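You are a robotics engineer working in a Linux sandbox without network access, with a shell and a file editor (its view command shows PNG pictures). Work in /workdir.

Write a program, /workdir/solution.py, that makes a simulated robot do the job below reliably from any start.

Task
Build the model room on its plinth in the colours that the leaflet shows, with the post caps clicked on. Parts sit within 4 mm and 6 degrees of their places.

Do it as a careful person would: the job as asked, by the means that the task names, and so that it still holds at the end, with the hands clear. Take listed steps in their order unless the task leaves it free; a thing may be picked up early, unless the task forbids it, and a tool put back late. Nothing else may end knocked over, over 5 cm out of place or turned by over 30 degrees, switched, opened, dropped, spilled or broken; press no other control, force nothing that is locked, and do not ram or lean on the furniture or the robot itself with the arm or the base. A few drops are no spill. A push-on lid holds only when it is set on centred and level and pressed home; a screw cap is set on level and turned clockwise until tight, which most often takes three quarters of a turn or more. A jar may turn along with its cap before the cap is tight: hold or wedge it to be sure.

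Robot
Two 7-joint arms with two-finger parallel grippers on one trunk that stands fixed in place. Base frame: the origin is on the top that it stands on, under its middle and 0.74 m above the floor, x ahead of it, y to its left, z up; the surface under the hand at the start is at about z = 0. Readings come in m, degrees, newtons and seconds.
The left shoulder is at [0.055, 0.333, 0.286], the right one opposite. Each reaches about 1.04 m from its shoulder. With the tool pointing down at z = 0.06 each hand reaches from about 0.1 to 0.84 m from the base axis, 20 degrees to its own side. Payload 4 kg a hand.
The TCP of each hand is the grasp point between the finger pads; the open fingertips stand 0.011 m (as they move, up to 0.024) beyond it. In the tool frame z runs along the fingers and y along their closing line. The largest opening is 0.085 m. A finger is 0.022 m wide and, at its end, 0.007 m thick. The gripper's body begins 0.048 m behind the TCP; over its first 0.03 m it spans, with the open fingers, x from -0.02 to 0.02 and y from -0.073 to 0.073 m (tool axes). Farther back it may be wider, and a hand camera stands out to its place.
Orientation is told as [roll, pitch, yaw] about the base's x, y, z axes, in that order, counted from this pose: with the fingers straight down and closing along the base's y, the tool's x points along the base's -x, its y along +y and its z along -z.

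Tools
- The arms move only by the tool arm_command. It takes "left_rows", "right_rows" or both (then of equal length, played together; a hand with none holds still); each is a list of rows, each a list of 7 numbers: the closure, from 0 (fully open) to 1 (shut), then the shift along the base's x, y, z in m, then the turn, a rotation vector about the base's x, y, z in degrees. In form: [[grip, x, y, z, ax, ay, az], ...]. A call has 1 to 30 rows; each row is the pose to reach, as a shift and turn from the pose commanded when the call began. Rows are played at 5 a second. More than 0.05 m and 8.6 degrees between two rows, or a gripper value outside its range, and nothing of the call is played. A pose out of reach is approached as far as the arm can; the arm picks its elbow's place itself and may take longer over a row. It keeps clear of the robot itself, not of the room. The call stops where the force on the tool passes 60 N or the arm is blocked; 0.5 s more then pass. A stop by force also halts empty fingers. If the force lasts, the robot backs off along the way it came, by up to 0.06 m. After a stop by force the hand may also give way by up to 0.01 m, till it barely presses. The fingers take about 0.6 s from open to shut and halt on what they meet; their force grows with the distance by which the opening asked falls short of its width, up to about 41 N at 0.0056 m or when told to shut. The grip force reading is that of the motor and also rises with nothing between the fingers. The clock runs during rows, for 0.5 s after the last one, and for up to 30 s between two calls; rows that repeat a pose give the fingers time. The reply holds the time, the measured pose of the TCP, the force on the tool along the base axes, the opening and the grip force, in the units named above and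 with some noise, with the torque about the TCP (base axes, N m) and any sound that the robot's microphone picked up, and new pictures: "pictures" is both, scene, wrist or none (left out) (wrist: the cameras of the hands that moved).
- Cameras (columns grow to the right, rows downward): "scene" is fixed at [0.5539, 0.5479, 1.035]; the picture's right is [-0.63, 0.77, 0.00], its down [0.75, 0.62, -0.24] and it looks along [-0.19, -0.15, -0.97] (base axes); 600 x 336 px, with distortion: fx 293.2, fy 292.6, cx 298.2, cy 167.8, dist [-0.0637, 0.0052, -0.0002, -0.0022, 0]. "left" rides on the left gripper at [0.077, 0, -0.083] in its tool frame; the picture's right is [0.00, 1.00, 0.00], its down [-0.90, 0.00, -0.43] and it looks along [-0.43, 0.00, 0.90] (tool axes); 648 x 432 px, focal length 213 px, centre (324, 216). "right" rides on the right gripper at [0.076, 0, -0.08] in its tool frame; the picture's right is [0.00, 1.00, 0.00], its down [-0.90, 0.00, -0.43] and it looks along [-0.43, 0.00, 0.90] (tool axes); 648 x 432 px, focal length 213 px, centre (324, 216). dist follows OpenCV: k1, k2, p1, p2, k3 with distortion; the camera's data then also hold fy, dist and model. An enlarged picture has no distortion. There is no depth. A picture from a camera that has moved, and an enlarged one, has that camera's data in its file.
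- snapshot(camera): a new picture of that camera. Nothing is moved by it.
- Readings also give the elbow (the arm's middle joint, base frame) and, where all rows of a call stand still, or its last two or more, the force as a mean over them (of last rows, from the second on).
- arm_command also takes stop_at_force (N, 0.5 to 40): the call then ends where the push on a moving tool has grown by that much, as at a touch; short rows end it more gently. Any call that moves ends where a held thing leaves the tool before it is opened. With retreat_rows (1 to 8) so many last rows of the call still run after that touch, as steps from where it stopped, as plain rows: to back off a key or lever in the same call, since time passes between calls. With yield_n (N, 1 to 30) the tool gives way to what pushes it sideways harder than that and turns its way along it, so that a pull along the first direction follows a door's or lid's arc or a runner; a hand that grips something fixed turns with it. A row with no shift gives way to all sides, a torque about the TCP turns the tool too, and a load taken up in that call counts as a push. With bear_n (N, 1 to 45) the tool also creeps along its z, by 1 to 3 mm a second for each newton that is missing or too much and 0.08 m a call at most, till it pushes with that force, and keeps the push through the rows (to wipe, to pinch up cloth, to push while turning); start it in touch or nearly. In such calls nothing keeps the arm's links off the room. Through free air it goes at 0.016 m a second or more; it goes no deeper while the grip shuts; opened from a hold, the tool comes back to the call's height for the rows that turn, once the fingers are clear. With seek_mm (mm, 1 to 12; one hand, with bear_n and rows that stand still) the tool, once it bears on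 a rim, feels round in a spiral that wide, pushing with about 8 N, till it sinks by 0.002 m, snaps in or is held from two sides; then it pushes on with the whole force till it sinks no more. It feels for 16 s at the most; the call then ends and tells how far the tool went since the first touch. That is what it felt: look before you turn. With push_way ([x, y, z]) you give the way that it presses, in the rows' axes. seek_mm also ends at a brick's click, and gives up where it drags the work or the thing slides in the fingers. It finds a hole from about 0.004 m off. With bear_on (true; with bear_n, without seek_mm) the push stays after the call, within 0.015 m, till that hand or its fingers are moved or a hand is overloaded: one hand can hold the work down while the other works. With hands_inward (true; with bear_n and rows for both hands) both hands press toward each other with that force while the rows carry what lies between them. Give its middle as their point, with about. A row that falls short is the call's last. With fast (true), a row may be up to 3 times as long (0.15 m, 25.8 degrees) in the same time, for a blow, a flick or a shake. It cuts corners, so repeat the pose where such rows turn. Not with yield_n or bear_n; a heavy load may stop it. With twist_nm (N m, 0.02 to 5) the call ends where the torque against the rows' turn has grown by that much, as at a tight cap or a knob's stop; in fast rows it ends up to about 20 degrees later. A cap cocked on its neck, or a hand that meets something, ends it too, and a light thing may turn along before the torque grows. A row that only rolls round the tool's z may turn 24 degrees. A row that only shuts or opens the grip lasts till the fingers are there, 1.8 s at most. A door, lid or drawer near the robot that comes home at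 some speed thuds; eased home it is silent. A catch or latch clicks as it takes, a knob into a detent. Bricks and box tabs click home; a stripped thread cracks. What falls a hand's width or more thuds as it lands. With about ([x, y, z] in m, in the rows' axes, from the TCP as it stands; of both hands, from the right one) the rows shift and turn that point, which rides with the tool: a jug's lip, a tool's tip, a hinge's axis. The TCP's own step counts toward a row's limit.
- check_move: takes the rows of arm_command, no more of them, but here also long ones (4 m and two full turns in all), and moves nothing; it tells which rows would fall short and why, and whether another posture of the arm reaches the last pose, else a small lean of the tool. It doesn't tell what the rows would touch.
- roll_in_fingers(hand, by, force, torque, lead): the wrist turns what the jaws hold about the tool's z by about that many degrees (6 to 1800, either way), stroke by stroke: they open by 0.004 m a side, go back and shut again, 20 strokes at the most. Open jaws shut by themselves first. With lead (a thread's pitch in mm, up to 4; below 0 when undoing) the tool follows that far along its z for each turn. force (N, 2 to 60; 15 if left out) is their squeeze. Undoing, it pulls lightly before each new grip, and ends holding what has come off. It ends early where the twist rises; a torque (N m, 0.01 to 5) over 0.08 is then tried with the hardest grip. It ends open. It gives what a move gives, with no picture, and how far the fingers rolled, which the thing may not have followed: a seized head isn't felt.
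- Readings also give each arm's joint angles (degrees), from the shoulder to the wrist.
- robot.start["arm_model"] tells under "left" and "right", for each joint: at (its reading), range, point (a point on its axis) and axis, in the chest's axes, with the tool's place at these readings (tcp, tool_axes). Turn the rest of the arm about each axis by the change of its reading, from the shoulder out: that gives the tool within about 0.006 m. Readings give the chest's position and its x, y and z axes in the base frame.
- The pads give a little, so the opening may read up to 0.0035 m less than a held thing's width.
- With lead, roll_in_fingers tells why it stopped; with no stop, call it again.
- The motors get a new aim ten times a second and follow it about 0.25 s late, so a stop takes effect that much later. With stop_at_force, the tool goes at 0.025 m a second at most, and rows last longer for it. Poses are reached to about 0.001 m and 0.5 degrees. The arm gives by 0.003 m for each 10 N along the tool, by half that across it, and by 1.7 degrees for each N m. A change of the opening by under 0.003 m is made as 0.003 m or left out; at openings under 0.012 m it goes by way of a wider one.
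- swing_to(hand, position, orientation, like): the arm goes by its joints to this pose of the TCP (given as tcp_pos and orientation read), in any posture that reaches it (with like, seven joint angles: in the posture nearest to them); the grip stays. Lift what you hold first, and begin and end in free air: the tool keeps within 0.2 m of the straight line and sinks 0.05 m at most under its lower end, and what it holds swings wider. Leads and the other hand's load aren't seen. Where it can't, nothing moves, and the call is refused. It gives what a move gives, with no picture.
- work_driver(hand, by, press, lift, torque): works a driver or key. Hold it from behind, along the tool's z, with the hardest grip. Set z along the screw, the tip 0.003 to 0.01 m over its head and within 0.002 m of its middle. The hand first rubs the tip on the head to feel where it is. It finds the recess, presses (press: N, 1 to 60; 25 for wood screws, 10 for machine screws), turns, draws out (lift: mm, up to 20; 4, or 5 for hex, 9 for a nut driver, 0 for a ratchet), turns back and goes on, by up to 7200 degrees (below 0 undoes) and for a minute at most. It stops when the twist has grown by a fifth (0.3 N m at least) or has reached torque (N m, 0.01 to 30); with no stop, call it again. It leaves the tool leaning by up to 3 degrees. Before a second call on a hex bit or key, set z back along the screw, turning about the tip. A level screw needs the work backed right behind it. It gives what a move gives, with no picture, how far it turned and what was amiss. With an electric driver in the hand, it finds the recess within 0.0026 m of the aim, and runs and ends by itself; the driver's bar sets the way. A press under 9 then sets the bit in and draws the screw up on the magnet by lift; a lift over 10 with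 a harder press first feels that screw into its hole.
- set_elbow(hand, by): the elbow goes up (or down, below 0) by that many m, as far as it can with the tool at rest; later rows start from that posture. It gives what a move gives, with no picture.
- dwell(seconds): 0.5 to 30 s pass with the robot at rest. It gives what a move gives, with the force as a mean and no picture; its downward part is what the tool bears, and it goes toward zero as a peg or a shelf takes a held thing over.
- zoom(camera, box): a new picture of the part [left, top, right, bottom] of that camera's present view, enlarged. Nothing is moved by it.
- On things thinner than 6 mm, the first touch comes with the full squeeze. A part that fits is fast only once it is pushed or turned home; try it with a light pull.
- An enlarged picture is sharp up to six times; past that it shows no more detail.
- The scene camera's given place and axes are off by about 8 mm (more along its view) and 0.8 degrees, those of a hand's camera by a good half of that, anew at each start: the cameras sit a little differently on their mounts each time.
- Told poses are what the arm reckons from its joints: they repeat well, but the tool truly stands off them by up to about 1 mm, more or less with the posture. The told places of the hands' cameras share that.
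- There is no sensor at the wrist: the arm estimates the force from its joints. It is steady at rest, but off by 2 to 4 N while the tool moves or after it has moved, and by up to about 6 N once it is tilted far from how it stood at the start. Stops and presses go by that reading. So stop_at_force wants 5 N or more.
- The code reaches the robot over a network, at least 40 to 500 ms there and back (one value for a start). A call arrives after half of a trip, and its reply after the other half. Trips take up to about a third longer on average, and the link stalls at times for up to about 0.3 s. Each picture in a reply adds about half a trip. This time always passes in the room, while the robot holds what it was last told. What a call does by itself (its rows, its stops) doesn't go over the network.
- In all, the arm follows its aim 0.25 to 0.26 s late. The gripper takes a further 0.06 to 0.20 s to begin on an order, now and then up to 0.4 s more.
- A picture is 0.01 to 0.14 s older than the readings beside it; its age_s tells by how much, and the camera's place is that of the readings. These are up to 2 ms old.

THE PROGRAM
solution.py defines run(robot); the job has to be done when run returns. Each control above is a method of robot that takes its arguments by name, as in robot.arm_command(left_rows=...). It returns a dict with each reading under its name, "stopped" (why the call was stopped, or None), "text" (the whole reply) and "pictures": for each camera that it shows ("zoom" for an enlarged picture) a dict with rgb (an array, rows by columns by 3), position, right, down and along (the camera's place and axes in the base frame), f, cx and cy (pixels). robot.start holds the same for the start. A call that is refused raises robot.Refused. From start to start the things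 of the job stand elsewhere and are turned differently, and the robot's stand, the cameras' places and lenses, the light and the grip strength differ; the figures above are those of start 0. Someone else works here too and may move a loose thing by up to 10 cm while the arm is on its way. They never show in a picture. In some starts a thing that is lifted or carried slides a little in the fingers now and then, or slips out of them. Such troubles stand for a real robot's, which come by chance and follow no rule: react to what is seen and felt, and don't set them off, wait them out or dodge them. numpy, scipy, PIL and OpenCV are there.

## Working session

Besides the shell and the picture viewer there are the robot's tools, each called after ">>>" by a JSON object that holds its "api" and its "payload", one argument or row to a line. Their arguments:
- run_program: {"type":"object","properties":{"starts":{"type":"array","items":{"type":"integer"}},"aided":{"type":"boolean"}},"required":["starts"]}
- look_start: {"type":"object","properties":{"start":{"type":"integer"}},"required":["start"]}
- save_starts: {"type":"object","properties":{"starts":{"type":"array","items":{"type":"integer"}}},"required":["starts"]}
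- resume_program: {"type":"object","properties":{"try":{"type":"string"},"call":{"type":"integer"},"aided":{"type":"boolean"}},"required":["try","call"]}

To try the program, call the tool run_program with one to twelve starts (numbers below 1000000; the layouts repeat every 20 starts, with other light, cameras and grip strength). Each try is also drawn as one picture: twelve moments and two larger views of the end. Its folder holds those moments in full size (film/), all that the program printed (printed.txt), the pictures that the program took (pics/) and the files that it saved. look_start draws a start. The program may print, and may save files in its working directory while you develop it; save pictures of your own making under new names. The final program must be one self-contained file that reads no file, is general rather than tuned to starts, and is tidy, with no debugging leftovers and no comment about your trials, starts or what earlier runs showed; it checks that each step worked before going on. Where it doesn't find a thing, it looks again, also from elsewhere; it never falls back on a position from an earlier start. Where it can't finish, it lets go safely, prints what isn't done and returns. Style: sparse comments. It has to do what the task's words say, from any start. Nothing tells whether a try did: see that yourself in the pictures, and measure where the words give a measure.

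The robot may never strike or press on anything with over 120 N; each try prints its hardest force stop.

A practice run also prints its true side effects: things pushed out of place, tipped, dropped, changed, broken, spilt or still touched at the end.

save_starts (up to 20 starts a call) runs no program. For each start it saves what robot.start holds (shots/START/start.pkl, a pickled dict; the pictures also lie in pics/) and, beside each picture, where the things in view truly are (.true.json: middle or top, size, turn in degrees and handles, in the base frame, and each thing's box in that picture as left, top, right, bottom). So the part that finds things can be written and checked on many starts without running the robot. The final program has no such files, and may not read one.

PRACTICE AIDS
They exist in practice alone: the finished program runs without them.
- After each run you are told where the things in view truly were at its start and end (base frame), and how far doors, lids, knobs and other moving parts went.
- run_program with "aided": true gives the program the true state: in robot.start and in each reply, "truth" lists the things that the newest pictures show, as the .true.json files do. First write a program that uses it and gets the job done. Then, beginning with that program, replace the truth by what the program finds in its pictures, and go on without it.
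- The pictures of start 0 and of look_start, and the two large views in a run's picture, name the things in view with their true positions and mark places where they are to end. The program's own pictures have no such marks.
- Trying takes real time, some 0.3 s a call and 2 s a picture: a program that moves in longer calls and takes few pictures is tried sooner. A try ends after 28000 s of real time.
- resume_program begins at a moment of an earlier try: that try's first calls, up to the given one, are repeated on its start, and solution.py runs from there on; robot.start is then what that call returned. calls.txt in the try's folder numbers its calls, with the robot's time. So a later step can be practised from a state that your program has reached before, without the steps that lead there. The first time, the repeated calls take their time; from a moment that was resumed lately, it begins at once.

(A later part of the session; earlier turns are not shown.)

>>> {"api": "run_program", "payload": {
  "starts": [121,141,161,69,71,72,73,74,75,77,78,96],
  "aided": true
}}

```text
start 121: the program ran to its end; ended at 961 s after 487 calls; force stops 0; side effects: none; picture: runs/036_start121/film.png
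truly, at the start (base frame, m): model plinth middle [0.246, 0.408, 0.011], turned -180.0 degrees; grooved post middle [0.17, 0.214, 0.085], turned -90.0 degrees; grooved post middle [0.17, 0.16, 0.085], turned -90.0 degrees; grooved post middle [0.17, 0.106, 0.085], turned -90.0 degrees; green dado panel middle [0.031, 0.638, 0.029], turned -86.0 degrees; blue dado panel middle [-0.013, 0.635, 0.029], turned -86.0 degrees; dado rail middle [0.055, 0.16, 0.015], turned -90.0 degrees; dado rail middle [0.01, 0.16, 0.015], turned -90.0 degrees; yellow window wall middle [0.162, 0.647, 0.042], turned -86.0 degrees; pink clock wall middle [0.075, 0.641, 0.042], turned -86.0 degrees; post cap middle [0.11, 0.216, 0.017], turned -90.0 degrees; folded teal t-shirt middle [0.33, 0.025, 0.031], turned -89.0 degrees; teal t-shirt middle [0.383, 0.599, 0.032], its own corners (two of the hem, then the upper outer ends) [[0.304, 0.595, 0.001], [0.376, 0.603, 0.001], [0.432, 0.501, 0.001], [0.328, 0.676, 0.001]], the middle of its top edge [0.467, 0.577, 0.005], 20% lying open; folded teal t-shirt middle [0.34, 0.029, 0.01], turned -91.0 degrees; roller sleeve middle [0.325, -0.175, 0.051], turned -90.0 degrees; leaflet middle [0.647, 0.355, 0.133], turned -92.0 degrees
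truly, at the end (base frame, m): model plinth middle [0.357, 0.377, 0.011], turned 178.0 degrees; grooved post middle [0.426, 0.302, 0.08], turned 87.0 degrees; grooved post middle [0.432, 0.446, 0.08], turned -92.0 degrees; grooved post middle [0.282, 0.308, 0.08], turned -2.0 degrees; green dado panel middle [0.355, 0.305, 0.043], turned 178.0 degrees; blue dado panel middle [0.43, 0.374, 0.043], turned -93.0 degrees; dado rail middle [0.43, 0.374, 0.071], turned -92.0 degrees; dado rail middle [0.355, 0.305, 0.071], turned -3.0 degrees; yellow window wall middle [0.355, 0.305, 0.112], turned 178.0 degrees; pink clock wall middle [0.43, 0.374, 0.112], turned 88.0 degrees; post cap middle [0.426, 0.302, 0.157], turned -77.0 degrees; post cap middle [0.282, 0.308, 0.157], turned -88.0 degrees; post cap middle [0.432, 0.446, 0.157], turned -179.0 degrees; roller frame middle [0.362, -0.39, 0.093], turned 0.0 degrees; roller sleeve middle [0.325, -0.175, 0.051], turned -90.0 degrees; flanged roller hub middle [0.305, -0.29, 0.009], turned -90.0 degrees
The model room is built.

start 141: the program ran to its end; ended at 990 s after 498 calls; force stops 0; side effects: none; picture: runs/036_start141/film.png
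truly, at the start (base frame, m): model plinth middle [0.246, 0.408, 0.011], turned -180.0 degrees; grooved post middle [0.17, 0.214, 0.085], turned -90.0 degrees; grooved post middle [0.17, 0.16, 0.085], turned -90.0 degrees; grooved post middle [0.17, 0.106, 0.085], turned -90.0 degrees; green dado panel middle [0.031, 0.638, 0.029], turned -86.0 degrees; blue dado panel middle [-0.013, 0.635, 0.029], turned -86.0 degrees; dado rail middle [0.055, 0.16, 0.015], turned -90.0 degrees; dado rail middle [0.01, 0.16, 0.015], turned -90.0 degrees; yellow window wall middle [0.162, 0.647, 0.042], turned -86.0 degrees; pink clock wall middle [0.075, 0.641, 0.042], turned -86.0 degrees; post cap middle [0.11, 0.216, 0.017], turned -90.0 degrees; post cap middle [0.126, 0.15, 0.017], turned -70.0 degrees; teal t-shirt middle [0.383, 0.599, 0.032], its own corners (two of the hem, then the upper outer ends) [[0.304, 0.595, 0.001], [0.376, 0.603, 0.001], [0.432, 0.501, 0.001], [0.328, 0.676, 0.001]], the middle of its top edge [0.467, 0.577, 0.005], 20% lying open; folded teal t-shirt middle [0.33, 0.025, 0.031], turned -89.0 degrees; folded teal t-shirt middle [0.34, 0.029, 0.01], turned -91.0 degrees; leaflet middle [0.647, 0.355, 0.133], turned -92.0 degrees
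truly, at the end (base frame, m): model plinth middle [0.356, 0.377, 0.011], turned 178.0 degrees; grooved post middle [0.43, 0.447, 0.08], turned -92.0 degrees; grooved post middle [0.426, 0.303, 0.08], turned -92.0 degrees; grooved post middle [0.282, 0.307, 0.08], turned -2.0 degrees; green dado panel middle [0.354, 0.305, 0.043], turned 179.0 degrees; blue dado panel middle [0.428, 0.375, 0.043], turned 88.0 degrees; dado rail middle [0.428, 0.375, 0.071], turned -92.0 degrees; dado rail middle [0.354, 0.305, 0.071], turned -2.0 degrees; yellow window wall middle [0.354, 0.305, 0.112], turned 178.0 degrees; pink clock wall middle [0.428, 0.375, 0.112], turned 88.0 degrees; post cap middle [0.426, 0.303, 0.157], turned -106.0 degrees; post cap middle [0.282, 0.307, 0.157], turned -87.0 degrees; post cap middle [0.43, 0.447, 0.157], turned -135.0 degrees; roller frame middle [0.362, -0.39, 0.093], turned 0.0 degrees; roller sleeve middle [0.325, -0.175, 0.051], turned -90.0 degrees; flanged roller hub middle [0.305, -0.29, 0.009], turned -90.0 degrees
The model room is built.

start 161: the program ran to its end; ended at 469 s after 222 calls; force stops 0; side effects: none; picture: runs/036_start161/film.png
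truly, at the start (base frame, m): model plinth middle [0.246, 0.408, 0.011], turned -180.0 degrees; grooved post middle [0.17, 0.214, 0.085], turned -90.0 degrees; grooved post middle [0.17, 0.16, 0.085], turned -90.0 degrees; grooved post middle [0.17, 0.106, 0.085], turned -90.0 degrees; green dado panel middle [0.031, 0.638, 0.029], turned -86.0 degrees; blue dado panel middle [-0.013, 0.635, 0.029], turned -86.0 degrees; dado rail middle [0.055, 0.16, 0.015], turned -90.0 degrees; dado rail middle [0.01, 0.16, 0.015], turned -90.0 degrees; pink clock wall middle [0.074, 0.641, 0.042], turned -86.0 degrees; post cap middle [0.11, 0.216, 0.017], turned -90.0 degrees; post cap middle [0.126, 0.15, 0.017], turned -70.0 degrees; folded teal t-shirt middle [0.33, 0.025, 0.031], turned -89.0 degrees; folded teal t-shirt middle [0.34, 0.029, 0.01], turned -91.0 degrees; teal t-shirt middle [0.383, 0.6, 0.032], its own corners (two of the hem, then the upper outer ends) [[0.304, 0.595, 0.001], [0.376, 0.604, 0.001], [0.432, 0.501, 0.001], [0.328, 0.676, 0.001]], the middle of its top edge [0.467, 0.577, 0.005], 20% lying open; roller sleeve middle [0.325, -0.175, 0.051], turned -90.0 degrees; leaflet middle [0.647, 0.355, 0.133], turned -92.0 degrees
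truly, at the end (base frame, m): model plinth middle [0.359, 0.378, 0.011], turned 177.0 degrees; grooved post middle [0.17, 0.214, 0.085], turned -90.0 degrees; grooved post middle [0.284, 0.309, 0.08], turned -2.0 degrees; grooved post middle [0.428, 0.303, 0.08], turned -93.0 degrees; green dado panel middle [0.031, 0.638, 0.029], turned -86.0 degrees; blue dado panel middle [-0.013, 0.635, 0.029], turned -86.0 degrees; dado rail middle [0.055, 0.16, 0.015], turned -90.0 degrees; dado rail middle [0.01, 0.16, 0.015], turned -90.0 degrees; yellow window wall middle [0.162, 0.647, 0.042], turned -86.0 degrees; pink clock wall middle [0.074, 0.641, 0.042], turned -86.0 degrees; post cap middle [0.11, 0.216, 0.017], turned -90.0 degrees; post cap middle [0.126, 0.15, 0.017], turned -70.0 degrees; roller frame middle [0.362, -0.39, 0.093], turned 0.0 degrees; roller sleeve middle [0.325, -0.175, 0.051], turned -90.0 degrees; flanged roller hub middle [0.305, -0.29, 0.009], turned -90.0 degrees; roller cage middle [0.235, -0.22, 0.024], turned -90.0 degrees
post 3: the left hand did not get where it was sent
post 3: the left hand did not get where it was sent
post 3: the left hand did not get where it was sent
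post 3: the left hand did not get where it was sent
post 3: the left hand did not get where it was sent
post 3: the left hand did not get where it was sent
post 3: the left hand did not get where it was sent
post 3: the left hand did not get where it was sent
post 3: the left hand did not get where it was sent
post 3: the left hand did not get where it was sent
post 3: the left hand did not get where it was sent
post 3: the left hand did not get where it was sent
Not done: post 3, blue dado panel, green dado panel, left dado rail, right dado rail, pink clock wall, yellow window wall, post cap 1, post cap 2, post cap 3

start 69: the program ran to its end; ended at 991 s after 475 calls; force stops 0; side effects: none; picture: runs/036_start69/film.png
truly, at the start (base frame, m): model plinth middle [0.328, 0.334, 0.011], turned 167.0 degrees; grooved post middle [0.28, 0.536, 0.085], turned 90.0 degrees; grooved post middle [0.28, 0.59, 0.085], turned 90.0 degrees; grooved post middle [0.28, 0.644, 0.085], turned 90.0 degrees; green dado panel middle [0.405, 0.056, 0.029], turned 80.0 degrees; blue dado panel middle [0.449, 0.048, 0.029], turned 80.0 degrees; dado rail middle [0.395, 0.59, 0.015], turned 90.0 degrees; dado rail middle [0.44, 0.59, 0.015], turned 90.0 degrees; yellow window wall middle [0.275, 0.079, 0.042], turned 80.0 degrees; pink clock wall middle [0.362, 0.064, 0.042], turned 80.0 degrees; post cap middle [0.331, 0.716, 0.009], turned -48.0 degrees; post cap middle [0.389, 0.741, 0.009], turned -179.0 degrees; post cap middle [0.351, 0.625, 0.017], turned 14.0 degrees; grey window wall middle [0.319, 0.072, 0.042], turned 80.0 degrees; folded teal t-shirt middle [0.12, 0.725, 0.031], turned 91.0 degrees; wall panel rack middle [0.362, 0.064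, 0.01], turned 80.0 degrees
truly, at the end (base frame, m): model plinth middle [0.427, 0.309, 0.011], turned 168.0 degrees; grooved post middle [0.482, 0.223, 0.08], turned 168.0 degrees; grooved post middle [0.341, 0.253, 0.08], turned -102.0 degrees; grooved post middle [0.512, 0.364, 0.08], turned -102.0 degrees; green dado panel middle [0.411, 0.238, 0.043], turned 168.0 degrees; blue dado panel middle [0.497, 0.293, 0.043], turned -102.0 degrees; dado rail middle [0.497, 0.294, 0.071], turned -102.0 degrees; dado rail middle [0.412, 0.238, 0.071], turned -12.0 degrees; yellow window wall middle [0.413, 0.239, 0.112], turned 168.0 degrees; pink clock wall middle [0.497, 0.294, 0.112], turned 78.0 degrees; post cap middle [0.341, 0.253, 0.157], turned -166.0 degrees; post cap middle [0.512, 0.364, 0.157], turned 169.0 degrees; post cap middle [0.482, 0.223, 0.157], turned -149.0 degrees; dose collar middle [0.23, -0.255, 0.007], turned 90.0 degrees; plunger knob middle [0.227, -0.18, 0.013], turned 90.0 degrees; grey window wall middle [0.318, 0.072, 0.042], turned 80.0 degrees
The model room is built.

start 71: the program ran to its end; ended at 920 s after 480 calls; force stops 0; side effects: none; picture: runs/036_start71/film.png
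truly, at the start (base frame, m): model plinth middle [0.396, 0.329, 0.011], turned -79.0 degrees; grooved post middle [0.28, 0.536, 0.085], turned 90.0 degrees; grooved post middle [0.28, 0.59, 0.085], turned 90.0 degrees; grooved post middle [0.28, 0.644, 0.085], turned 90.0 degrees; green dado panel middle [0.377, 0.072, 0.029], turned 86.0 degrees; blue dado panel middle [0.421, 0.069, 0.029], turned 86.0 degrees; dado rail middle [0.395, 0.59, 0.015], turned 90.0 degrees; dado rail middle [0.478, 0.523, 0.006], turned -94.0 degrees; yellow window wall middle [0.245, 0.081, 0.042], turned 86.0 degrees; pink clock wall middle [0.333, 0.075, 0.042], turned 86.0 degrees; post cap middle [0.237, 0.554, 0.011], turned 82.0 degrees; post cap middle [0.316, 0.593, 0.017], turned 90.0 degrees; post cap middle [0.35, 0.549, 0.017], turned 145.0 degrees; grey window wall middle [0.289, 0.078, 0.042], turned 86.0 degrees; post rack middle [0.355, 0.59, 0.014], turned 90.0 degrees; wall panel rack middle [0.333, 0.075, 0.01], turned 86.0 degrees
truly, at the end (base frame, m): model plinth middle [0.396, 0.329, 0.011], turned -79.0 degrees; grooved post middle [0.48, 0.272, 0.08], turned -79.0 degrees; grooved post middle [0.454, 0.413, 0.08], turned -79.0 degrees; grooved post middle [0.312, 0.386, 0.08], turned 101.0 degrees; green dado panel middle [0.467, 0.343, 0.043], turned 101.0 degrees; blue dado panel middle [0.383, 0.4, 0.043], turned -169.0 degrees; dado rail middle [0.383, 0.4, 0.071], turned 11.0 degrees; dado rail middle [0.467, 0.342, 0.071], turned 101.0 degrees; yellow window wall middle [0.467, 0.342, 0.112], turned -79.0 degrees; pink clock wall middle [0.383, 0.4, 0.112], turned -169.0 degrees; post cap middle [0.48, 0.272, 0.157], turned 1.0 degrees;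 post cap middle [0.312, 0.386, 0.157], turned 101.0 degrees; post cap middle [0.454, 0.413, 0.157], turned -87.0 degrees; dose collar middle [0.23, -0.255, 0.007], turned 90.0 degrees; plunger knob middle [0.227, -0.18, 0.013], turned 90.0 degrees; grey window wall middle [0.289, 0.078, 0.042], turned 86.0 degrees
The model room is built.

start 72: the program ran to its end; ended at 828 s after 458 calls; force stops 0; side effects: none; picture: runs/036_start72/film.png
truly, at the start (base frame, m): model plinth middle [0.33, 0.376, 0.011], turned 90.0 degrees; grooved post middle [0.28, 0.536, 0.085], turned 90.0 degrees; grooved post middle [0.28, 0.59, 0.085], turned 90.0 degrees; grooved post middle [0.28, 0.644, 0.085], turned 90.0 degrees; green dado panel middle [0.362, 0.08, 0.029], turned 58.0 degrees; blue dado panel middle [0.399, 0.056, 0.029], turned 58.0 degrees; dado rail middle [0.395, 0.59, 0.015], turned 90.0 degrees; dado rail middle [0.458, 0.514, 0.015], turned 83.0 degrees; yellow window wall middle [0.249, 0.149, 0.042], turned 58.0 degrees; pink clock wall middle [0.324, 0.103, 0.042], turned 58.0 degrees; post cap middle [0.34, 0.534, 0.017], turned 90.0 degrees; post cap middle [0.34, 0.59, 0.017], turned 90.0 degrees; post cap middle [0.237, 0.57, 0.009], turned 110.0 degrees; grey window wall middle [0.287, 0.126, 0.042], turned 58.0 degrees; wall panel rack middle [0.324, 0.103, 0.01], turned 58.0 degrees; post rack middle [0.355, 0.59, 0.014], turned 90.0 degrees
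truly, at the end (base frame, m): model plinth middle [0.379, 0.314, 0.011], turned 87.0 degrees; grooved post middle [0.304, 0.246, 0.08], turned -93.0 degrees; grooved post middle [0.448, 0.239, 0.08], turned -3.0 degrees; grooved post middle [0.31, 0.389, 0.08], turned 87.0 degrees; green dado panel middle [0.307, 0.317, 0.043], turned 88.0 degrees; blue dado panel middle [0.375, 0.243, 0.043], turned 177.0 degrees; dado rail middle [0.307, 0.317, 0.071], turned 88.0 degrees; dado rail middle [0.376, 0.242, 0.071], turned -2.0 degrees; yellow window wall middle [0.307, 0.318, 0.112], turned 87.0 degrees; pink clock wall middle [0.376, 0.242, 0.112], turned 177.0 degrees; post cap middle [0.304, 0.246, 0.157], turned -153.0 degrees; post cap middle [0.31, 0.389, 0.157], turned 162.0 degrees; post cap middle [0.448, 0.239, 0.157], turned -73.0 degrees; dose collar middle [0.23, -0.255, 0.007], turned 90.0 degrees; grey window wall middle [0.287, 0.126, 0.042], turned 58.0 degrees; plunger knob middle [0.227, -0.18, 0.013], turned 90.0 degrees
The model room is built.

start 73: the program ran to its end; ended at 1091 s after 486 calls; force stops 0; side effects: none; picture: runs/036_start73/film.png
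truly, at the start (base frame, m): model plinth middle [0.342, 0.341, 0.011], turned 88.0 degrees; grooved post middle [0.28, 0.536, 0.085], turned 90.0 degrees; grooved post middle [0.28, 0.59, 0.085], turned 90.0 degrees; grooved post middle [0.28, 0.644, 0.085], turned 90.0 degrees; green dado panel middle [0.39, 0.107, 0.029], turned 90.0 degrees; blue dado panel middle [0.434, 0.107, 0.029], turned 90.0 degrees; dado rail middle [0.395, 0.497, 0.007], turned 180.0 degrees; dado rail middle [0.479, 0.673, 0.006], turned 85.0 degrees; yellow window wall middle [0.258, 0.106, 0.042], turned 90.0 degrees; pink clock wall middle [0.346, 0.107, 0.042], turned 90.0 degrees; post cap middle [0.34, 0.534, 0.017], turned 90.0 degrees; post cap middle [0.473, 0.567, 0.009], turned 137.0 degrees; post cap middle [0.34, 0.646, 0.017], turned 90.0 degrees; grey window wall middle [0.302, 0.107, 0.042], turned 90.0 degrees; folded teal t-shirt middle [0.12, 0.725, 0.031], turned 91.0 degrees; wall panel rack middle [0.346, 0.107, 0.01], turned 90.0 degrees
truly, at the end (base frame, m): model plinth middle [0.379, 0.341, 0.011], turned 88.0 degrees; grooved post middle [0.449, 0.266, 0.08], turned -2.0 degrees; grooved post middle [0.305, 0.271, 0.08], turned 88.0 degrees; grooved post middle [0.31, 0.415, 0.08], turned 88.0 degrees; green dado panel middle [0.308, 0.344, 0.043], turned -92.0 degrees; blue dado panel middle [0.377, 0.268, 0.043], turned 178.0 degrees; dado rail middle [0.308, 0.343, 0.071], turned -92.0 degrees; dado rail middle [0.377, 0.268, 0.071], turned 178.0 degrees; yellow window wall middle [0.308, 0.343, 0.112], turned -92.0 degrees; pink clock wall middle [0.377, 0.269, 0.112], turned 178.0 degrees; post cap middle [0.31, 0.415, 0.157], turned 163.0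 degrees; post cap middle [0.449, 0.266, 0.157], turned -135.0 degrees; post cap middle [0.305, 0.271, 0.158], turned 163.0 degrees; dose collar middle [0.23, -0.255, 0.007], turned 90.0 degrees; grey window wall middle [0.302, 0.107, 0.042], turned 90.0 degrees; plunger knob middle [0.227, -0.18, 0.013], turned 90.0 degrees
The model room is built.

start 74: the program ran to its end; ended at 896 s after 458 calls; force stops 0; side effects: none; picture: runs/036_start74/film.png
truly, at the start (base frame, m): model plinth middle [0.397, 0.373, 0.011], turned 86.0 degrees; grooved post middle [0.28, 0.536, 0.085], turned 90.0 degrees; grooved post middle [0.28, 0.59, 0.085], turned 90.0 degrees; grooved post middle [0.28, 0.644, 0.085], turned 90.0 degrees; green dado panel middle [0.372, 0.101, 0.029], turned 82.0 degrees; blue dado panel middle [0.416, 0.095, 0.029], turned 82.0 degrees; dado rail middle [0.395, 0.59, 0.015], turned 90.0 degrees; dado rail middle [0.44, 0.59, 0.015], turned 90.0 degrees; yellow window wall middle [0.241, 0.119, 0.042], turned 82.0 degrees; pink clock wall middle [0.328, 0.107, 0.042], turned 82.0 degrees; post cap middle [0.353, 0.655, 0.017], turned -64.0 degrees; post cap middle [0.24, 0.526, 0.013], turned -97.0 degrees; post cap middle [0.359, 0.587, 0.017], turned 161.0 degrees; grey window wall middle [0.285, 0.113, 0.042], turned 82.0 degrees; wall panel rack middle [0.328, 0.107, 0.01], turned 82.0 degrees; folded teal t-shirt middle [0.12, 0.725, 0.031], turned 91.0 degrees
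truly, at the end (base frame, m): model plinth middle [0.398, 0.373, 0.011], turned 86.0 degrees; grooved post middle [0.465, 0.296, 0.08], turned -4.0 degrees; grooved post middle [0.33, 0.449, 0.08], turned -4.0 degrees; grooved post middle [0.321, 0.305, 0.08], turned -4.0 degrees; green dado panel middle [0.326, 0.377, 0.043], turned -94.0 degrees; blue dado panel middle [0.393, 0.301, 0.043], turned 176.0 degrees; dado rail middle [0.326, 0.377, 0.071], turned 86.0 degrees; dado rail middle [0.393, 0.301, 0.071], turned -4.0 degrees; yellow window wall middle [0.326, 0.377, 0.112], turned -93.0 degrees; pink clock wall middle [0.394, 0.301, 0.112], turned 176.0 degrees; post cap middle [0.321, 0.305, 0.157], turned 157.0 degrees; post cap middle [0.465, 0.296, 0.157], turned 153.0 degrees; post cap middle [0.33, 0.449, 0.157], turned -159.0 degrees; dose collar middle [0.23, -0.255, 0.007], turned 90.0 degrees; grey window wall middle [0.284, 0.113, 0.042], turned 82.0 degrees; plunger knob middle [0.227, -0.18, 0.013], turned 90.0 degrees
The model room is built.

start 75: the program ran to its end; ended at 1136 s after 572 calls; force stops 0; side effects: none; picture: runs/036_start75/film.png
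truly, at the start (base frame, m): model plinth middle [0.263, 0.347, 0.011], turned 11.0 degrees; grooved post middle [0.28, 0.536, 0.085], turned 90.0 degrees; grooved post middle [0.28, 0.59, 0.085], turned 90.0 degrees; grooved post middle [0.28, 0.644, 0.085], turned 90.0 degrees; green dado panel middle [0.367, 0.103, 0.029], turned 72.0 degrees; blue dado panel middle [0.409, 0.089, 0.029], turned 72.0 degrees; dado rail middle [0.395, 0.59, 0.015], turned 90.0 degrees; dado rail middle [0.44, 0.59, 0.015], turned 90.0 degrees; yellow window wall middle [0.242, 0.143, 0.042], turned 72.0 degrees; pink clock wall middle [0.325, 0.116, 0.042], turned 72.0 degrees; post cap middle [0.34, 0.534, 0.017], turned 90.0 degrees; post cap middle [0.34, 0.59, 0.017], turned 90.0 degrees; post cap middle [0.271, 0.497, 0.009], turned 93.0 degrees; grey window wall middle [0.284, 0.13, 0.042], turned 72.0 degrees; folded teal t-shirt middle [0.12, 0.725, 0.031], turned 91.0 degrees; wall panel rack middle [0.325, 0.116, 0.01], turned 72.0 degrees
truly, at the end (base frame, m): model plinth middle [0.379, 0.333, 0.011], turned 11.0 degrees; grooved post middle [0.294, 0.39, 0.08], turned 101.0 degrees; grooved post middle [0.436, 0.417, 0.08], turned 11.0 degrees; grooved post middle [0.322, 0.248, 0.08], turned 101.0 degrees; green dado panel middle [0.365, 0.404, 0.043], turned -169.0 degrees; blue dado panel middle [0.308, 0.319, 0.043], turned -79.0 degrees; dado rail middle [0.365, 0.403, 0.071], turned 11.0 degrees; dado rail middle [0.308, 0.319, 0.071], turned 101.0 degrees; yellow window wall middle [0.364, 0.403, 0.112], turned -169.0 degrees; pink clock wall middle [0.308, 0.319, 0.112], turned 101.0 degrees; post cap middle [0.294, 0.39, 0.157], turned -49.0 degrees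; post cap middle [0.436, 0.417, 0.157], turned 86.0 degrees; post cap middle [0.322, 0.248, 0.158], turned 119.0 degrees; dose collar middle [0.23, -0.255, 0.007], turned 90.0 degrees; grey window wall middle [0.283, 0.13, 0.042], turned 72.0 degrees; plunger knob middle [0.227, -0.18, 0.013], turned 90.0 degrees
post cap 3: the fingers met something beside the cap
post cap 3: the cap is not where it was
post cap 3: the fingers met something beside the cap
post cap 3: the cap is not where it was
post cap 3: the fingers met something beside the cap
post cap 3: the fingers met something beside the cap
post cap 3: the fingers met something beside the cap
The model room is built.

start 77: the program ran to its end; ended at 1052 s after 454 calls; force stops 0; side effects: none; picture: runs/036_start77/film.png
truly, at the start (base frame, m): model plinth middle [0.341, 0.36, 0.011], turned -155.0 degrees; grooved post middle [0.28, 0.536, 0.085], turned 90.0 degrees; grooved post middle [0.28, 0.59, 0.085], turned 90.0 degrees; grooved post middle [0.28, 0.644, 0.085], turned 90.0 degrees; green dado panel middle [0.406, 0.075, 0.029], turned 93.0 degrees; blue dado panel middle [0.45, 0.077, 0.029], turned 93.0 degrees; dado rail middle [0.395, 0.59, 0.015], turned 90.0 degrees; dado rail middle [0.44, 0.59, 0.015], turned 90.0 degrees; yellow window wall middle [0.274, 0.068, 0.042], turned 93.0 degrees; pink clock wall middle [0.362, 0.072, 0.042], turned 93.0 degrees; post cap middle [0.324, 0.546, 0.017], turned 32.0 degrees; post cap middle [0.358, 0.601, 0.017], turned -135.0 degrees; post cap middle [0.34, 0.646, 0.017], turned 90.0 degrees; post rack middle [0.355, 0.59, 0.014], turned 90.0 degrees; grey window wall middle [0.318, 0.07, 0.042], turned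 93.0 degrees; wall panel rack middle [0.362, 0.072, 0.01], turned 93.0 degrees
truly, at the end (base frame, m): model plinth middle [0.341, 0.36, 0.011], turned -155.0 degrees; grooved post middle [0.437, 0.326, 0.08], turned -65.0 degrees; grooved post middle [0.307, 0.264, 0.08], turned -155.0 degrees; grooved post middle [0.376, 0.456, 0.08], turned -155.0 degrees; green dado panel middle [0.372, 0.295, 0.043], turned -155.0 degrees; blue dado panel middle [0.406, 0.39, 0.043], turned -65.0 degrees; dado rail middle [0.372, 0.295, 0.071], turned 25.0 degrees; dado rail middle [0.406, 0.39, 0.071], turned -65.0 degrees; yellow window wall middle [0.372, 0.295, 0.112], turned -155.0 degrees; pink clock wall middle [0.407, 0.391, 0.112], turned -65.0 degrees; post cap middle [0.307, 0.264, 0.157], turned 61.0 degrees; post cap middle [0.376, 0.456, 0.157], turned -65.0 degrees; post cap middle [0.437, 0.326, 0.157], turned 145.0 degrees; dose collar middle [0.23, -0.255, 0.007], turned 90.0 degrees; plunger knob middle [0.227, -0.18, 0.013], turned 90.0 degrees; grey window wall middle [0.318, 0.07, 0.042], turned 93.0 degrees
The model room is built.

start 78: the program ran to its end; ended at 979 s after 479 calls; force stops 0; side effects: none; picture: runs/036_start78/film.png
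truly, at the start (base frame, m): model plinth middle [0.231, 0.378, 0.011], turned 96.0 degrees; grooved post middle [0.28, 0.536, 0.085], turned 90.0 degrees; grooved post middle [0.28, 0.59, 0.085], turned 90.0 degrees; grooved post middle [0.28, 0.644, 0.085], turned 90.0 degrees; green dado panel middle [0.38, 0.076, 0.029], turned 64.0 degrees; blue dado panel middle [0.419, 0.057, 0.029], turned 64.0 degrees; dado rail middle [0.439, 0.496, 0.007], turned 3.0 degrees; dado rail middle [0.426, 0.675, 0.014], turned -148.0 degrees; yellow window wall middle [0.261, 0.134, 0.042], turned 64.0 degrees; pink clock wall middle [0.34, 0.095, 0.042], turned 64.0 degrees; post cap middle [0.236, 0.517, 0.009], turned -178.0 degrees; post cap middle [0.473, 0.536, 0.012], turned -2.0 degrees; post cap middle [0.34, 0.515, 0.017], turned -138.0 degrees; grey window wall middle [0.301, 0.115, 0.042], turned 64.0 degrees; wall panel rack middle [0.34, 0.095, 0.01], turned 64.0 degrees; folded teal t-shirt middle [0.12, 0.725, 0.031], turned 91.0 degrees
truly, at the end (base frame, m): model plinth middle [0.388, 0.345, 0.011], turned 95.0 degrees; grooved post middle [0.322, 0.267, 0.08], turned 5.0 degrees; grooved post middle [0.31, 0.41, 0.08], turned 5.0 degrees; grooved post middle [0.466, 0.279, 0.08], turned 95.0 degrees; green dado panel middle [0.316, 0.339, 0.043], turned 95.0 degrees; blue dado panel middle [0.394, 0.273, 0.043], turned -175.0 degrees; dado rail middle [0.394, 0.273, 0.071], turned 5.0 degrees; dado rail middle [0.317, 0.338, 0.071], turned -85.0 degrees; yellow window wall middle [0.316, 0.339, 0.112], turned 95.0 degrees; pink clock wall middle [0.394, 0.273, 0.112], turned -175.0 degrees; post cap middle [0.466, 0.279, 0.157], turned 158.0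 degrees; post cap middle [0.31, 0.41, 0.157], turned 78.0 degrees; post cap middle [0.322, 0.267, 0.157], turned -88.0 degrees; dose collar middle [0.23, -0.255, 0.007], turned 90.0 degrees; grey window wall middle [0.301, 0.115, 0.042], turned 64.0 degrees; plunger knob middle [0.227, -0.18, 0.013], turned 90.0 degrees
The model room is built.

start 96: the program ran to its end; ended at 1003 s after 524 calls; force stops 0; side effects: none; picture: runs/036_start96/film.png
truly, at the start (base frame, m): model plinth middle [0.29, 0.358, 0.011], turned -177.0 degrees; grooved post middle [0.28, 0.536, 0.085], turned 90.0 degrees; grooved post middle [0.28, 0.59, 0.085], turned 90.0 degrees; grooved post middle [0.28, 0.644, 0.085], turned 90.0 degrees; green dado panel middle [0.396, 0.062, 0.029], turned 86.0 degrees; blue dado panel middle [0.44, 0.059, 0.029], turned 86.0 degrees; dado rail middle [0.395, 0.59, 0.015], turned 90.0 degrees; dado rail middle [0.48, 0.616, 0.006], turned 97.0 degrees; yellow window wall middle [0.265, 0.07, 0.042], turned 86.0 degrees; pink clock wall middle [0.353, 0.065, 0.042], turned 86.0 degrees; post cap middle [0.366, 0.479, 0.01], turned 9.0 degrees; post cap middle [0.338, 0.556, 0.017], turned 94.0 degrees; post cap middle [0.47, 0.506, 0.013], turned 4.0 degrees; grey window wall middle [0.309, 0.068, 0.042], turned 86.0 degrees; wall panel rack middle [0.353, 0.065, 0.01], turned 86.0 degrees; pump barrel middle [0.19, -0.1, 0.048], turned 90.0 degrees
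truly, at the end (base frame, m): model plinth middle [0.334, 0.334, 0.011], turned -179.0 degrees; grooved post middle [0.408, 0.264, 0.08], turned -179.0 degrees; grooved post middle [0.264, 0.26, 0.08], turned 2.0 degrees; grooved post middle [0.404, 0.408, 0.08], turned 92.0 degrees; green dado panel middle [0.336, 0.262, 0.043], turned -178.0 degrees; blue dado panel middle [0.406, 0.336, 0.043], turned 91.0 degrees; dado rail middle [0.407, 0.335, 0.071], turned 91.0 degrees; dado rail middle [0.336, 0.262, 0.071], turned -178.0 degrees; yellow window wall middle [0.336, 0.262, 0.112], turned -178.0 degrees; pink clock wall middle [0.406, 0.336, 0.112], turned -89.0 degrees; post cap middle [0.408, 0.264, 0.157], turned -44.0 degrees; post cap middle [0.404, 0.408, 0.157], turned 170.0 degrees; post cap middle [0.264, 0.26, 0.157], turned -144.0 degrees; dose collar middle [0.23, -0.255, 0.007], turned 90.0 degrees; plunger knob middle [0.227, -0.18, 0.013], turned 90.0 degrees; barrel cap middle [0.16, -0.22, 0.009], turned 90.0 degrees
The model room is built.
```

```bash
cd /workdir; grep -n "post 3" runs/036_start161/log.txt | head -2; awk '/=========== post 3/{f=1} f' runs/036_start161/log.txt | cut -c1-190 | head -40
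```

```text
43:[117] do =========== post 3 t=272 cpu=64
55:[172] do =========== post 3 t=413 cpu=112
[117] do =========== post 3 t=272 cpu=64
[124]  inspect -> 
       rail/whi q0.58 s0.53 n313 (563.1,504.4,4.8)y-92.2t90.0 true(55,160,15)y-90t0
[130]  inspect -> 
       rail/whi q0.72 s0.71 n28 (557.8,338.0,2.3)y89.1t90.0 true(55,160,15)y-90t0
       post/whi q0.55 s0.44 n300 (559.4,321.7,14.6)y-8.4t90.0 true(428,303,85)y-93t0
[136]  inspect -> 
[142]  inspect -> 
       rail/whi q1.11 s0.93 n282 (54.7,160.3,16.1)y90.0t0.0 true(55,160,15)y-90t0
       rail/whi q1.11 s0.94 n350 (9.8,160.3,15.9)y-89.9t0.0 true(10,160,15)y-90t0
[162]  sweep -> wall/ye0.80(161,647) post/wh0.67(172,204) dado/bl0.67(-19,634) cap/go0.63(109,216) rail/wh0.62(552,213) rail/wh0.58(562,504) rail/wh0.50(560,432) rail/wh0.50(50,158) post/wh0
[169]   !! inspect Trouble('the left hand did not get where it was sent')
[172] do =========== post 3 t=413 cpu=112
[173]   !! inspect Trouble('the left hand did not get where it was sent')
[176] do =========== post 3 t=417 cpu=112
[177]   !! inspect Trouble('the left hand did not get where it was sent')
[180] do =========== post 3 t=421 cpu=112
[181]   !! inspect Trouble('the left hand did not get where it was sent')
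[184] do =========== post 3 t=425 cpu=112
[185]   !! inspect Trouble('the left hand did not get where it was sent')
[188] do =========== post 3 t=429 cpu=112
[189]   !! inspect Trouble('the left hand did not get where it was sent')
[192] do =========== post 3 t=432 cpu=112
[193]   !! inspect Trouble('the left hand did not get where it was sent')
[196] do =========== post 3 t=436 cpu=112
[197]   !! inspect Trouble('the left hand did not get where it was sent')
[200] do =========== post 3 t=439 cpu=112
[201]   !! inspect Trouble('the left hand did not get where it was sent')
[204] do =========== post 3 t=443 cpu=112
[205]   !! inspect Trouble('the left hand did not get where it was sent')
[208] do =========== post 3 t=446 cpu=112
[209]   !! inspect Trouble('the left hand did not get where it was sent')
[212] do =========== post 3 t=450 cpu=112
[213]   !! inspect Trouble('the left hand did not get where it was sent')
[213] check ===========
[220] check -> SCORE t=466 1.1/0 1.1/0 143.3/0 515.0/0 464.2/0 436.3/0 338.6/0 451.0/0 398.1/0 357.1/0 241.5/0 421.7/0
```

```bash
cd /workdir; awk -F'[][]' '$2>=100 && $2<=150' runs/036_start161/moves.txt | cut -c1-170
```

```text
[100] arm l  (283.5,308.6,168.0) F (0.3,2.6,0.5) w 0.022   J(52,12,56,130,-10,54,13)
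[103] arm l  (279.1,309.3,161.7) F (0.4,2.4,0.7) w 0.022   J(52,12,56,131,-11,53,14)
[104] arm l stop=7 (280.2,309.2,146.8) F (-0.2,1.9,2.1) w 0.022 TOUCH  J(50,15,54,132,-14,50,17)
[105] arm l  (280.5,309.2,146.8) F (-0.8,1.7,7.6) w 0.022   J(49,15,54,132,-14,50,18)
[108] arm l  (284.1,308.9,148.5) F (1.3,2.4,0.7) w 0.022   J(49,15,54,131,-14,51,17)
[109] arm l bear=12 seek=3 (283.4,309.2,128.7) F (0.7,0.5,2.1) w 0.022 it sank and bears again, or is held from two sides; the commanded pose  J(46,18,52,133,-18,47,21)
[110] arm l  (283.4,309.2,127.6) F (-0.3,1.7,1.2) w 0.0307   J(46,18,51,133,-18,47,21)
[111] arm l  (283.2,309.3,173.4) F (0.8,0.5,1.0) w 0.0307   J(52,10,55,129,-9,55,11)
[112] arm l  (359.2,378.4,205.0) F (0.7,1.5,0.8) w 0.0307   J(56,18,82,122,-21,58,-87)
[114] arm l  (358.8,378.5,204.9) F (-0.2,2.2,1.6) w 0.0307   J(37,9,53,121,-8,54,11)
[116] arm l  (358.5,378.1,205.2) F (0.1,1.5,0.9) w 0.0307   J(20,7,33,121,-5,53,121)
[118] arm l  (563.5,502.4,204.6) F (1.0,1.0,1.1) w 0.0307   J(1,38,36,78,-22,72,132)
[120] arm l  (562.5,502.3,204.8) F (0.2,1.3,-0.3) w 0.0307   J(13,46,64,79,-41,80,32)
[121] set l hand=left by=0.058302823698838435 (562.6,502.8,205.3) F (1.7,0.6,1.6) w 0.0307   J(-7,35,21,78,-13,69,11)
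[123] arm l  (562.9,501.7,205.1) F (1.7,1.6,0.9) w 0.0307   J(7,40,48,78,-30,74,-92)
[125] arm l  (559.2,321.2,205.0) F (1.2,3.0,1.7) w 0.0307   J(27,35,44,85,-25,70,-94)
[127] arm l  (559.9,321.3,204.9) F (-0.2,2.6,2.8) w 0.0307   J(10,31,15,84,-8,66,7)
[129] arm l  (559.4,320.9,205.2) F (1.3,3.3,1.2) w 0.0307   J(-7,32,-13,84,8,65,109)
[131] arm l  (291.1,7.3,204.8) F (0.8,2.6,0.5) w 0.0307   J(29,22,-34,104,14,58,101)
[133] arm l  (292.1,8.0,205.0) F (-0.5,2.8,0.5) w 0.0307   J(47,19,-9,104,3,57,-3)
[135] arm l  (292.4,7.6,205.3) F (0.2,1.4,1.9) w 0.0307   J(66,18,16,105,-6,57,-108)
[137] arm l  (-9.9,150.5,205.1) F (-0.7,0.7,0.2) w 0.0307   J(94,-8,-15,134,-2,54,-114)
[139] arm l  (-9.2,149.7,205.2) F (2.1,2.4,0.2) w 0.0307   J(107,-8,-3,134,-0,54,-3)
[141] arm l  (-9.3,149.8,205.0) F (-0.1,3.2,0.0) w 0.0307   J(121,-8,9,135,2,53,110)
[143] arm l  (204.5,-80.4,259.5) F (0.0,0.9,1.0) w 0.0307   J(98,22,39,92,-14,71,14)
[145] arm l  (244.0,87.1,259.6) F (1.1,2.9,0.2) w 0.0307   J(97,2,47,114,-2,64,4)
[147] arm l  (415.5,81.0,260.1) F (-0.9,0.3,0.3) w 0.0307   J(72,25,54,93,-21,73,21)
[149] arm l  (350.3,239.6,259.4) F (2.3,1.7,-0.8) w 0.0307   J(80,3,67,115,-3,64,6)
```

```bash
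cd /workdir; awk -F'[][]' '$2>=151 && $2<=182' runs/036_start161/moves.txt | cut -c1-200; grep "sweep ->" runs/036_start161/log.txt | cut -c1-900; awk '/=========== post 3/{exit} 1' runs/036_start161/log.txt | grep -E "inspect|post/whi q.*true" | cut -c1-150 | head -20;  sed -n 165,176p runs/036_start161/calls.txt | cut -c1-300
```

```text
[151] arm l  (494.5,333.8,260.2) F (2.2,2.2,-0.4) w 0.0307   J(41,29,64,93,-26,76,27)
[153] arm l  (348.8,425.5,260.3) F (0.0,1.1,1.5) w 0.0307   J(59,8,87,114,-9,65,13)
[155] arm l  (411.3,586.0,260.2) F (0.0,1.5,-0.1) w 0.0307   J(8,31,70,93,-30,77,30)
[157] arm l  (239.1,575.3,259.3) F (0.8,2.0,1.0) w 0.0307   J(24,16,96,114,-17,68,25)
[159] arm l  (197.0,742.0,260.6) F (0.5,1.0,-0.1) w 0.0307   J(-26,33,74,93,-33,79,33)
[161] arm l  (63.4,634.5,259.8) F (0.3,2.1,0.3) w 0.0307   J(-12,20,99,115,-21,70,29)
[163] arm l  (205.6,165.7,275.3) F (0.4,1.3,0.6) w 0.0307   J(105,61,143,123,-34,109,-24)
[164] set l hand=left by=0.21532097673554051 (205.9,165.9,275.3) F (0.4,1.3,0.7) w 0.0307   J(105,61,143,123,-34,109,-24)
[166] arm l  (206.1,165.7,275.0) F (0.1,1.4,0.9) w 0.0307   J(105,61,142,123,-34,108,90)
[167] set l hand=left by=0.2124637679105601 (206.1,165.7,275.0) F (0.0,1.5,0.9) w 0.0307   J(105,61,142,123,-34,108,90)
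[169] arm l  (206.3,165.8,275.1) F (0.8,2.5,0.7) w 0.0307   J(105,60,142,123,-34,108,175)
[170] arm r  (360.1,-330.6,329.7) F (-1.6,-0.1,-0.3) w 0.0853   J(18,-1,18,104,0,78,120)
[171] arm l  (206.3,165.7,275.1) F (0.8,2.4,0.7) w 0.04   J(105,60,142,123,-34,108,175)
[172] arm l  (206.1,165.7,305.2) F (-1.1,1.1,0.0) w 0.04   J(106,58,144,118,-32,111,174)
[173] arm l  (206.1,165.6,305.2) F (-0.4,2.3,0.3) w 0.04   J(107,58,144,118,-32,111,175)
[174] arm r  (360.6,-329.6,329.7) F (-2.6,1.3,-0.6) w 0.0853   J(18,-1,18,104,0,78,120)
[175] arm l  (206.2,165.8,305.2) F (-0.5,2.3,0.3) w 0.0487   J(107,58,144,118,-32,111,175)
[176] arm l  (205.7,165.2,335.0) F (-0.5,1.8,0.1) w 0.0487   J(107,56,145,113,-31,114,174)
[177] arm l  (205.8,165.3,335.1) F (-0.6,2.2,2.7) w 0.0487   J(108,55,145,113,-31,113,175)
[178] arm r  (360.5,-329.7,329.6) F (-2.6,1.3,-0.6) w 0.0853   J(18,-1,18,104,0,78,120)
[179] arm l  (205.9,165.3,335.0) F (-0.6,2.3,2.6) w 0.058   J(108,55,145,113,-31,113,175)
[180] arm l  (206.2,165.3,364.8) F (0.7,2.2,0.3) w 0.058   J(110,52,145,108,-30,115,172)
[181] arm l  (206.2,165.3,365.1) F (-0.7,1.6,0.8) w 0.058   J(110,51,145,108,-29,115,175)
[182] arm r  (360.5,-329.7,329.6) F (-2.6,1.3,-0.6) w 0.0853   J(18,-1,18,104,0,78,120)
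[25]  sweep -> wall/ye0.84(161,647) wall/pi0.78(71,641) cap/go0.77(110,216) rail/wh0.71(52,157) dado/bl0.69(-20,634) dado/gr0.61(19,638) rail/wh0.60(552,212) rail/wh0.56(562,505) rail/wh0.52(559,433) post/wh0.51(68,174) rail/wh0.46(7,165) rail/wh0.44(259,851) dado/gr0.42(294,840) rail/wh0.41(556,450) rail/wh0.39(292,8) post/wh0.38(559,526) cap/go0.35(141,617) rail/wh0.31(301,57) cap/go0.30(360,877) cap/go0.30(142,704) wall/ye0.28(339,-58) cap/go0.28(126,658) post/wh0.27(575,145)
[162]  sweep -> wall/ye0.80(161,647) post/wh0.67(172,204) dado/bl0.67(-19,634) cap/go0.63(109,216) rail/wh0.62(552,213) rail/wh0.58(562,504) rail/wh0.50(560,432) rail/wh0.50(50,158) post/wh0.47(596,566) post/wh0.47(561,322) wall/gr0.39(2,16) wall/pi0.37(77,607) rail/wh0.37(292,13) rail/wh0.36(652,666) rail/wh0.35(25,132) dado/gr0.31(39,631) post/wh0.30(574,151) post/wh0.29(551,272) cap/go0.25(200,613)
[38]  inspect -> 
[45]  inspect -> 
[51]  inspect -> 
[57]  inspect -> 
[63]  inspect -> 
       post/whi q0.95 s0.76 n241 (169.5,160.4,89.8)y90.6t0.0 true(170,160,90)y-90t0
       post/whi q0.89 s0.71 n225 (169.6,106.3,90.0)y0.1t0.0 true(170,106,90)y-90t0
[63]  pick post/whi q0.89 s0.71 n225 (169.6,106.3,90.0)y0.1t0.0 true(170,106,90)y-90t0 grip(0,0,44) pitch0 cost0.0 open38
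[72]  measure_hold -> post/whi q0.60 s0.48 n152 (428.7,303.7,123.1)y87.9t0.2 true(429,303,123)y-92t0 hold(0.2,0.5,44.2)(-0.0,0.3,-0.1)
[77]   measure_hold -> post/whi q0.62 s0.48 n111 (428.3,307.2,103.0)y87.4t0.2 true(429,307,103)y-93t0 hold(-0.0,0.1,44.1)(0.0,0.1,-0.1)
[93]  inspect -> 
       post/whi q0.88 s0.70 n299 (169.5,160.3,90.0)y90.0t0.0 true(170,160,90)y-90t0
[93]  pick post/whi q0.88 s0.70 n299 (169.5,160.3,90.0)y90.0t0.0 true(170,160,90)y-90t0 grip(-0,0,44) pitch10 cost0.6 open38
[102]  measure_hold -> post/whi q0.45 s0.43 n172 (283.5,309.1,124.4)y177.1t0.2 true(284,309,124)y-3t0 hold(7.6,-0.6,42.9)(0.2,9.8,0.3)
[107]   measure_hold -> post/whi q0.49 s0.43 n117 (280.6,309.2,103.0)y177.2t0.1 true(281,309,103)y-3t0 hold(7.8,-0.1,43.1)(0.2,10.0,0.3)
165 401.3 s zoom
166 405.6 s arm_command
167 406.5 s set_elbow
168 406.6 s zoom
169 410.1 s arm_command
170 411.0 s arm_command
171 412.0 s arm_command
172 413.0 s arm_command
173 414.1 s arm_command
174 414.9 s arm_command
175 415.9 s arm_command
176 416.9 s arm_command
```

```bash
cd /workdir; ls runs/036_start161 | grep -E "o00(5[89]|6[0-3]|8[6-9]|9[0-3])"; python3 - <<'EOF'
import cv2,glob,numpy as np
fs=[f for f in sorted(glob.glob('/workdir/runs/036_start161/o*_insp.jpg')) if 58<=int(f.split('/o')[-1][:4])<=63 or 86<=int(f.split('/o')[-1][:4])<=93]
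ims=[cv2.resize(cv2.imread(f),(600,400)) for f in fs[:6]]
cv2.imwrite('/workdir/dev/a.png',np.vstack([np.hstack(ims[:3]),np.hstack(ims[3:6])]))
EOF
for s in 121 141; do grep "sweep ->" runs/036_start$s/log.txt | cut -c1-420; grep -c "inspect ->" runs/036_start$s/log.txt; done
```

```text
o0059_insp.jpg
o0061_insp.jpg
o0063_insp.jpg
o0087_chk.jpg
o0089_insp.jpg
o0091_insp.jpg
o0093_insp.jpg
[25]  sweep -> cap/go0.94(111,216) wall/ye0.94(162,647) wall/pi0.89(72,640) cap/go0.77(127,150) dado/bl0.72(-19,634) rail/wh0.69(50,155) dado/gr0.67(18,641) rail/wh0.64(554,212) rail/wh0.61(587,143) post/wh0.59(565,506) rail/wh0.55(257,861) dado/gr0.53(298,835) rail/wh0.50(6,160) rail/wh0.50(560,436) rail/wh0.46(556,510) rail/wh0.44(557,439) rail/wh0.41(293,11) wall/gr0.39(-33,-39) post/wh0.38(571,165) cap/go0.35(137
16
[25]  sweep -> wall/ye0.97(162,646) cap/go0.96(110,216) wall/pi0.91(72,640) dado/bl0.75(-20,635) rail/wh0.72(577,153) dado/gr0.71(17,641) rail/wh0.70(50,152) cap/go0.69(126,150) rail/wh0.64(553,212) rail/wh0.63(564,503) rail/wh0.53(560,431) rail/wh0.53(5,163) rail/wh0.50(556,432) rail/wh0.41(291,10) dado/gr0.41(293,836) cap/go0.38(143,618) cap/go0.36(396,24) cap/go0.34(136,704) rail/wh0.30(301,63) post/wh0.29(568,162
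16
```

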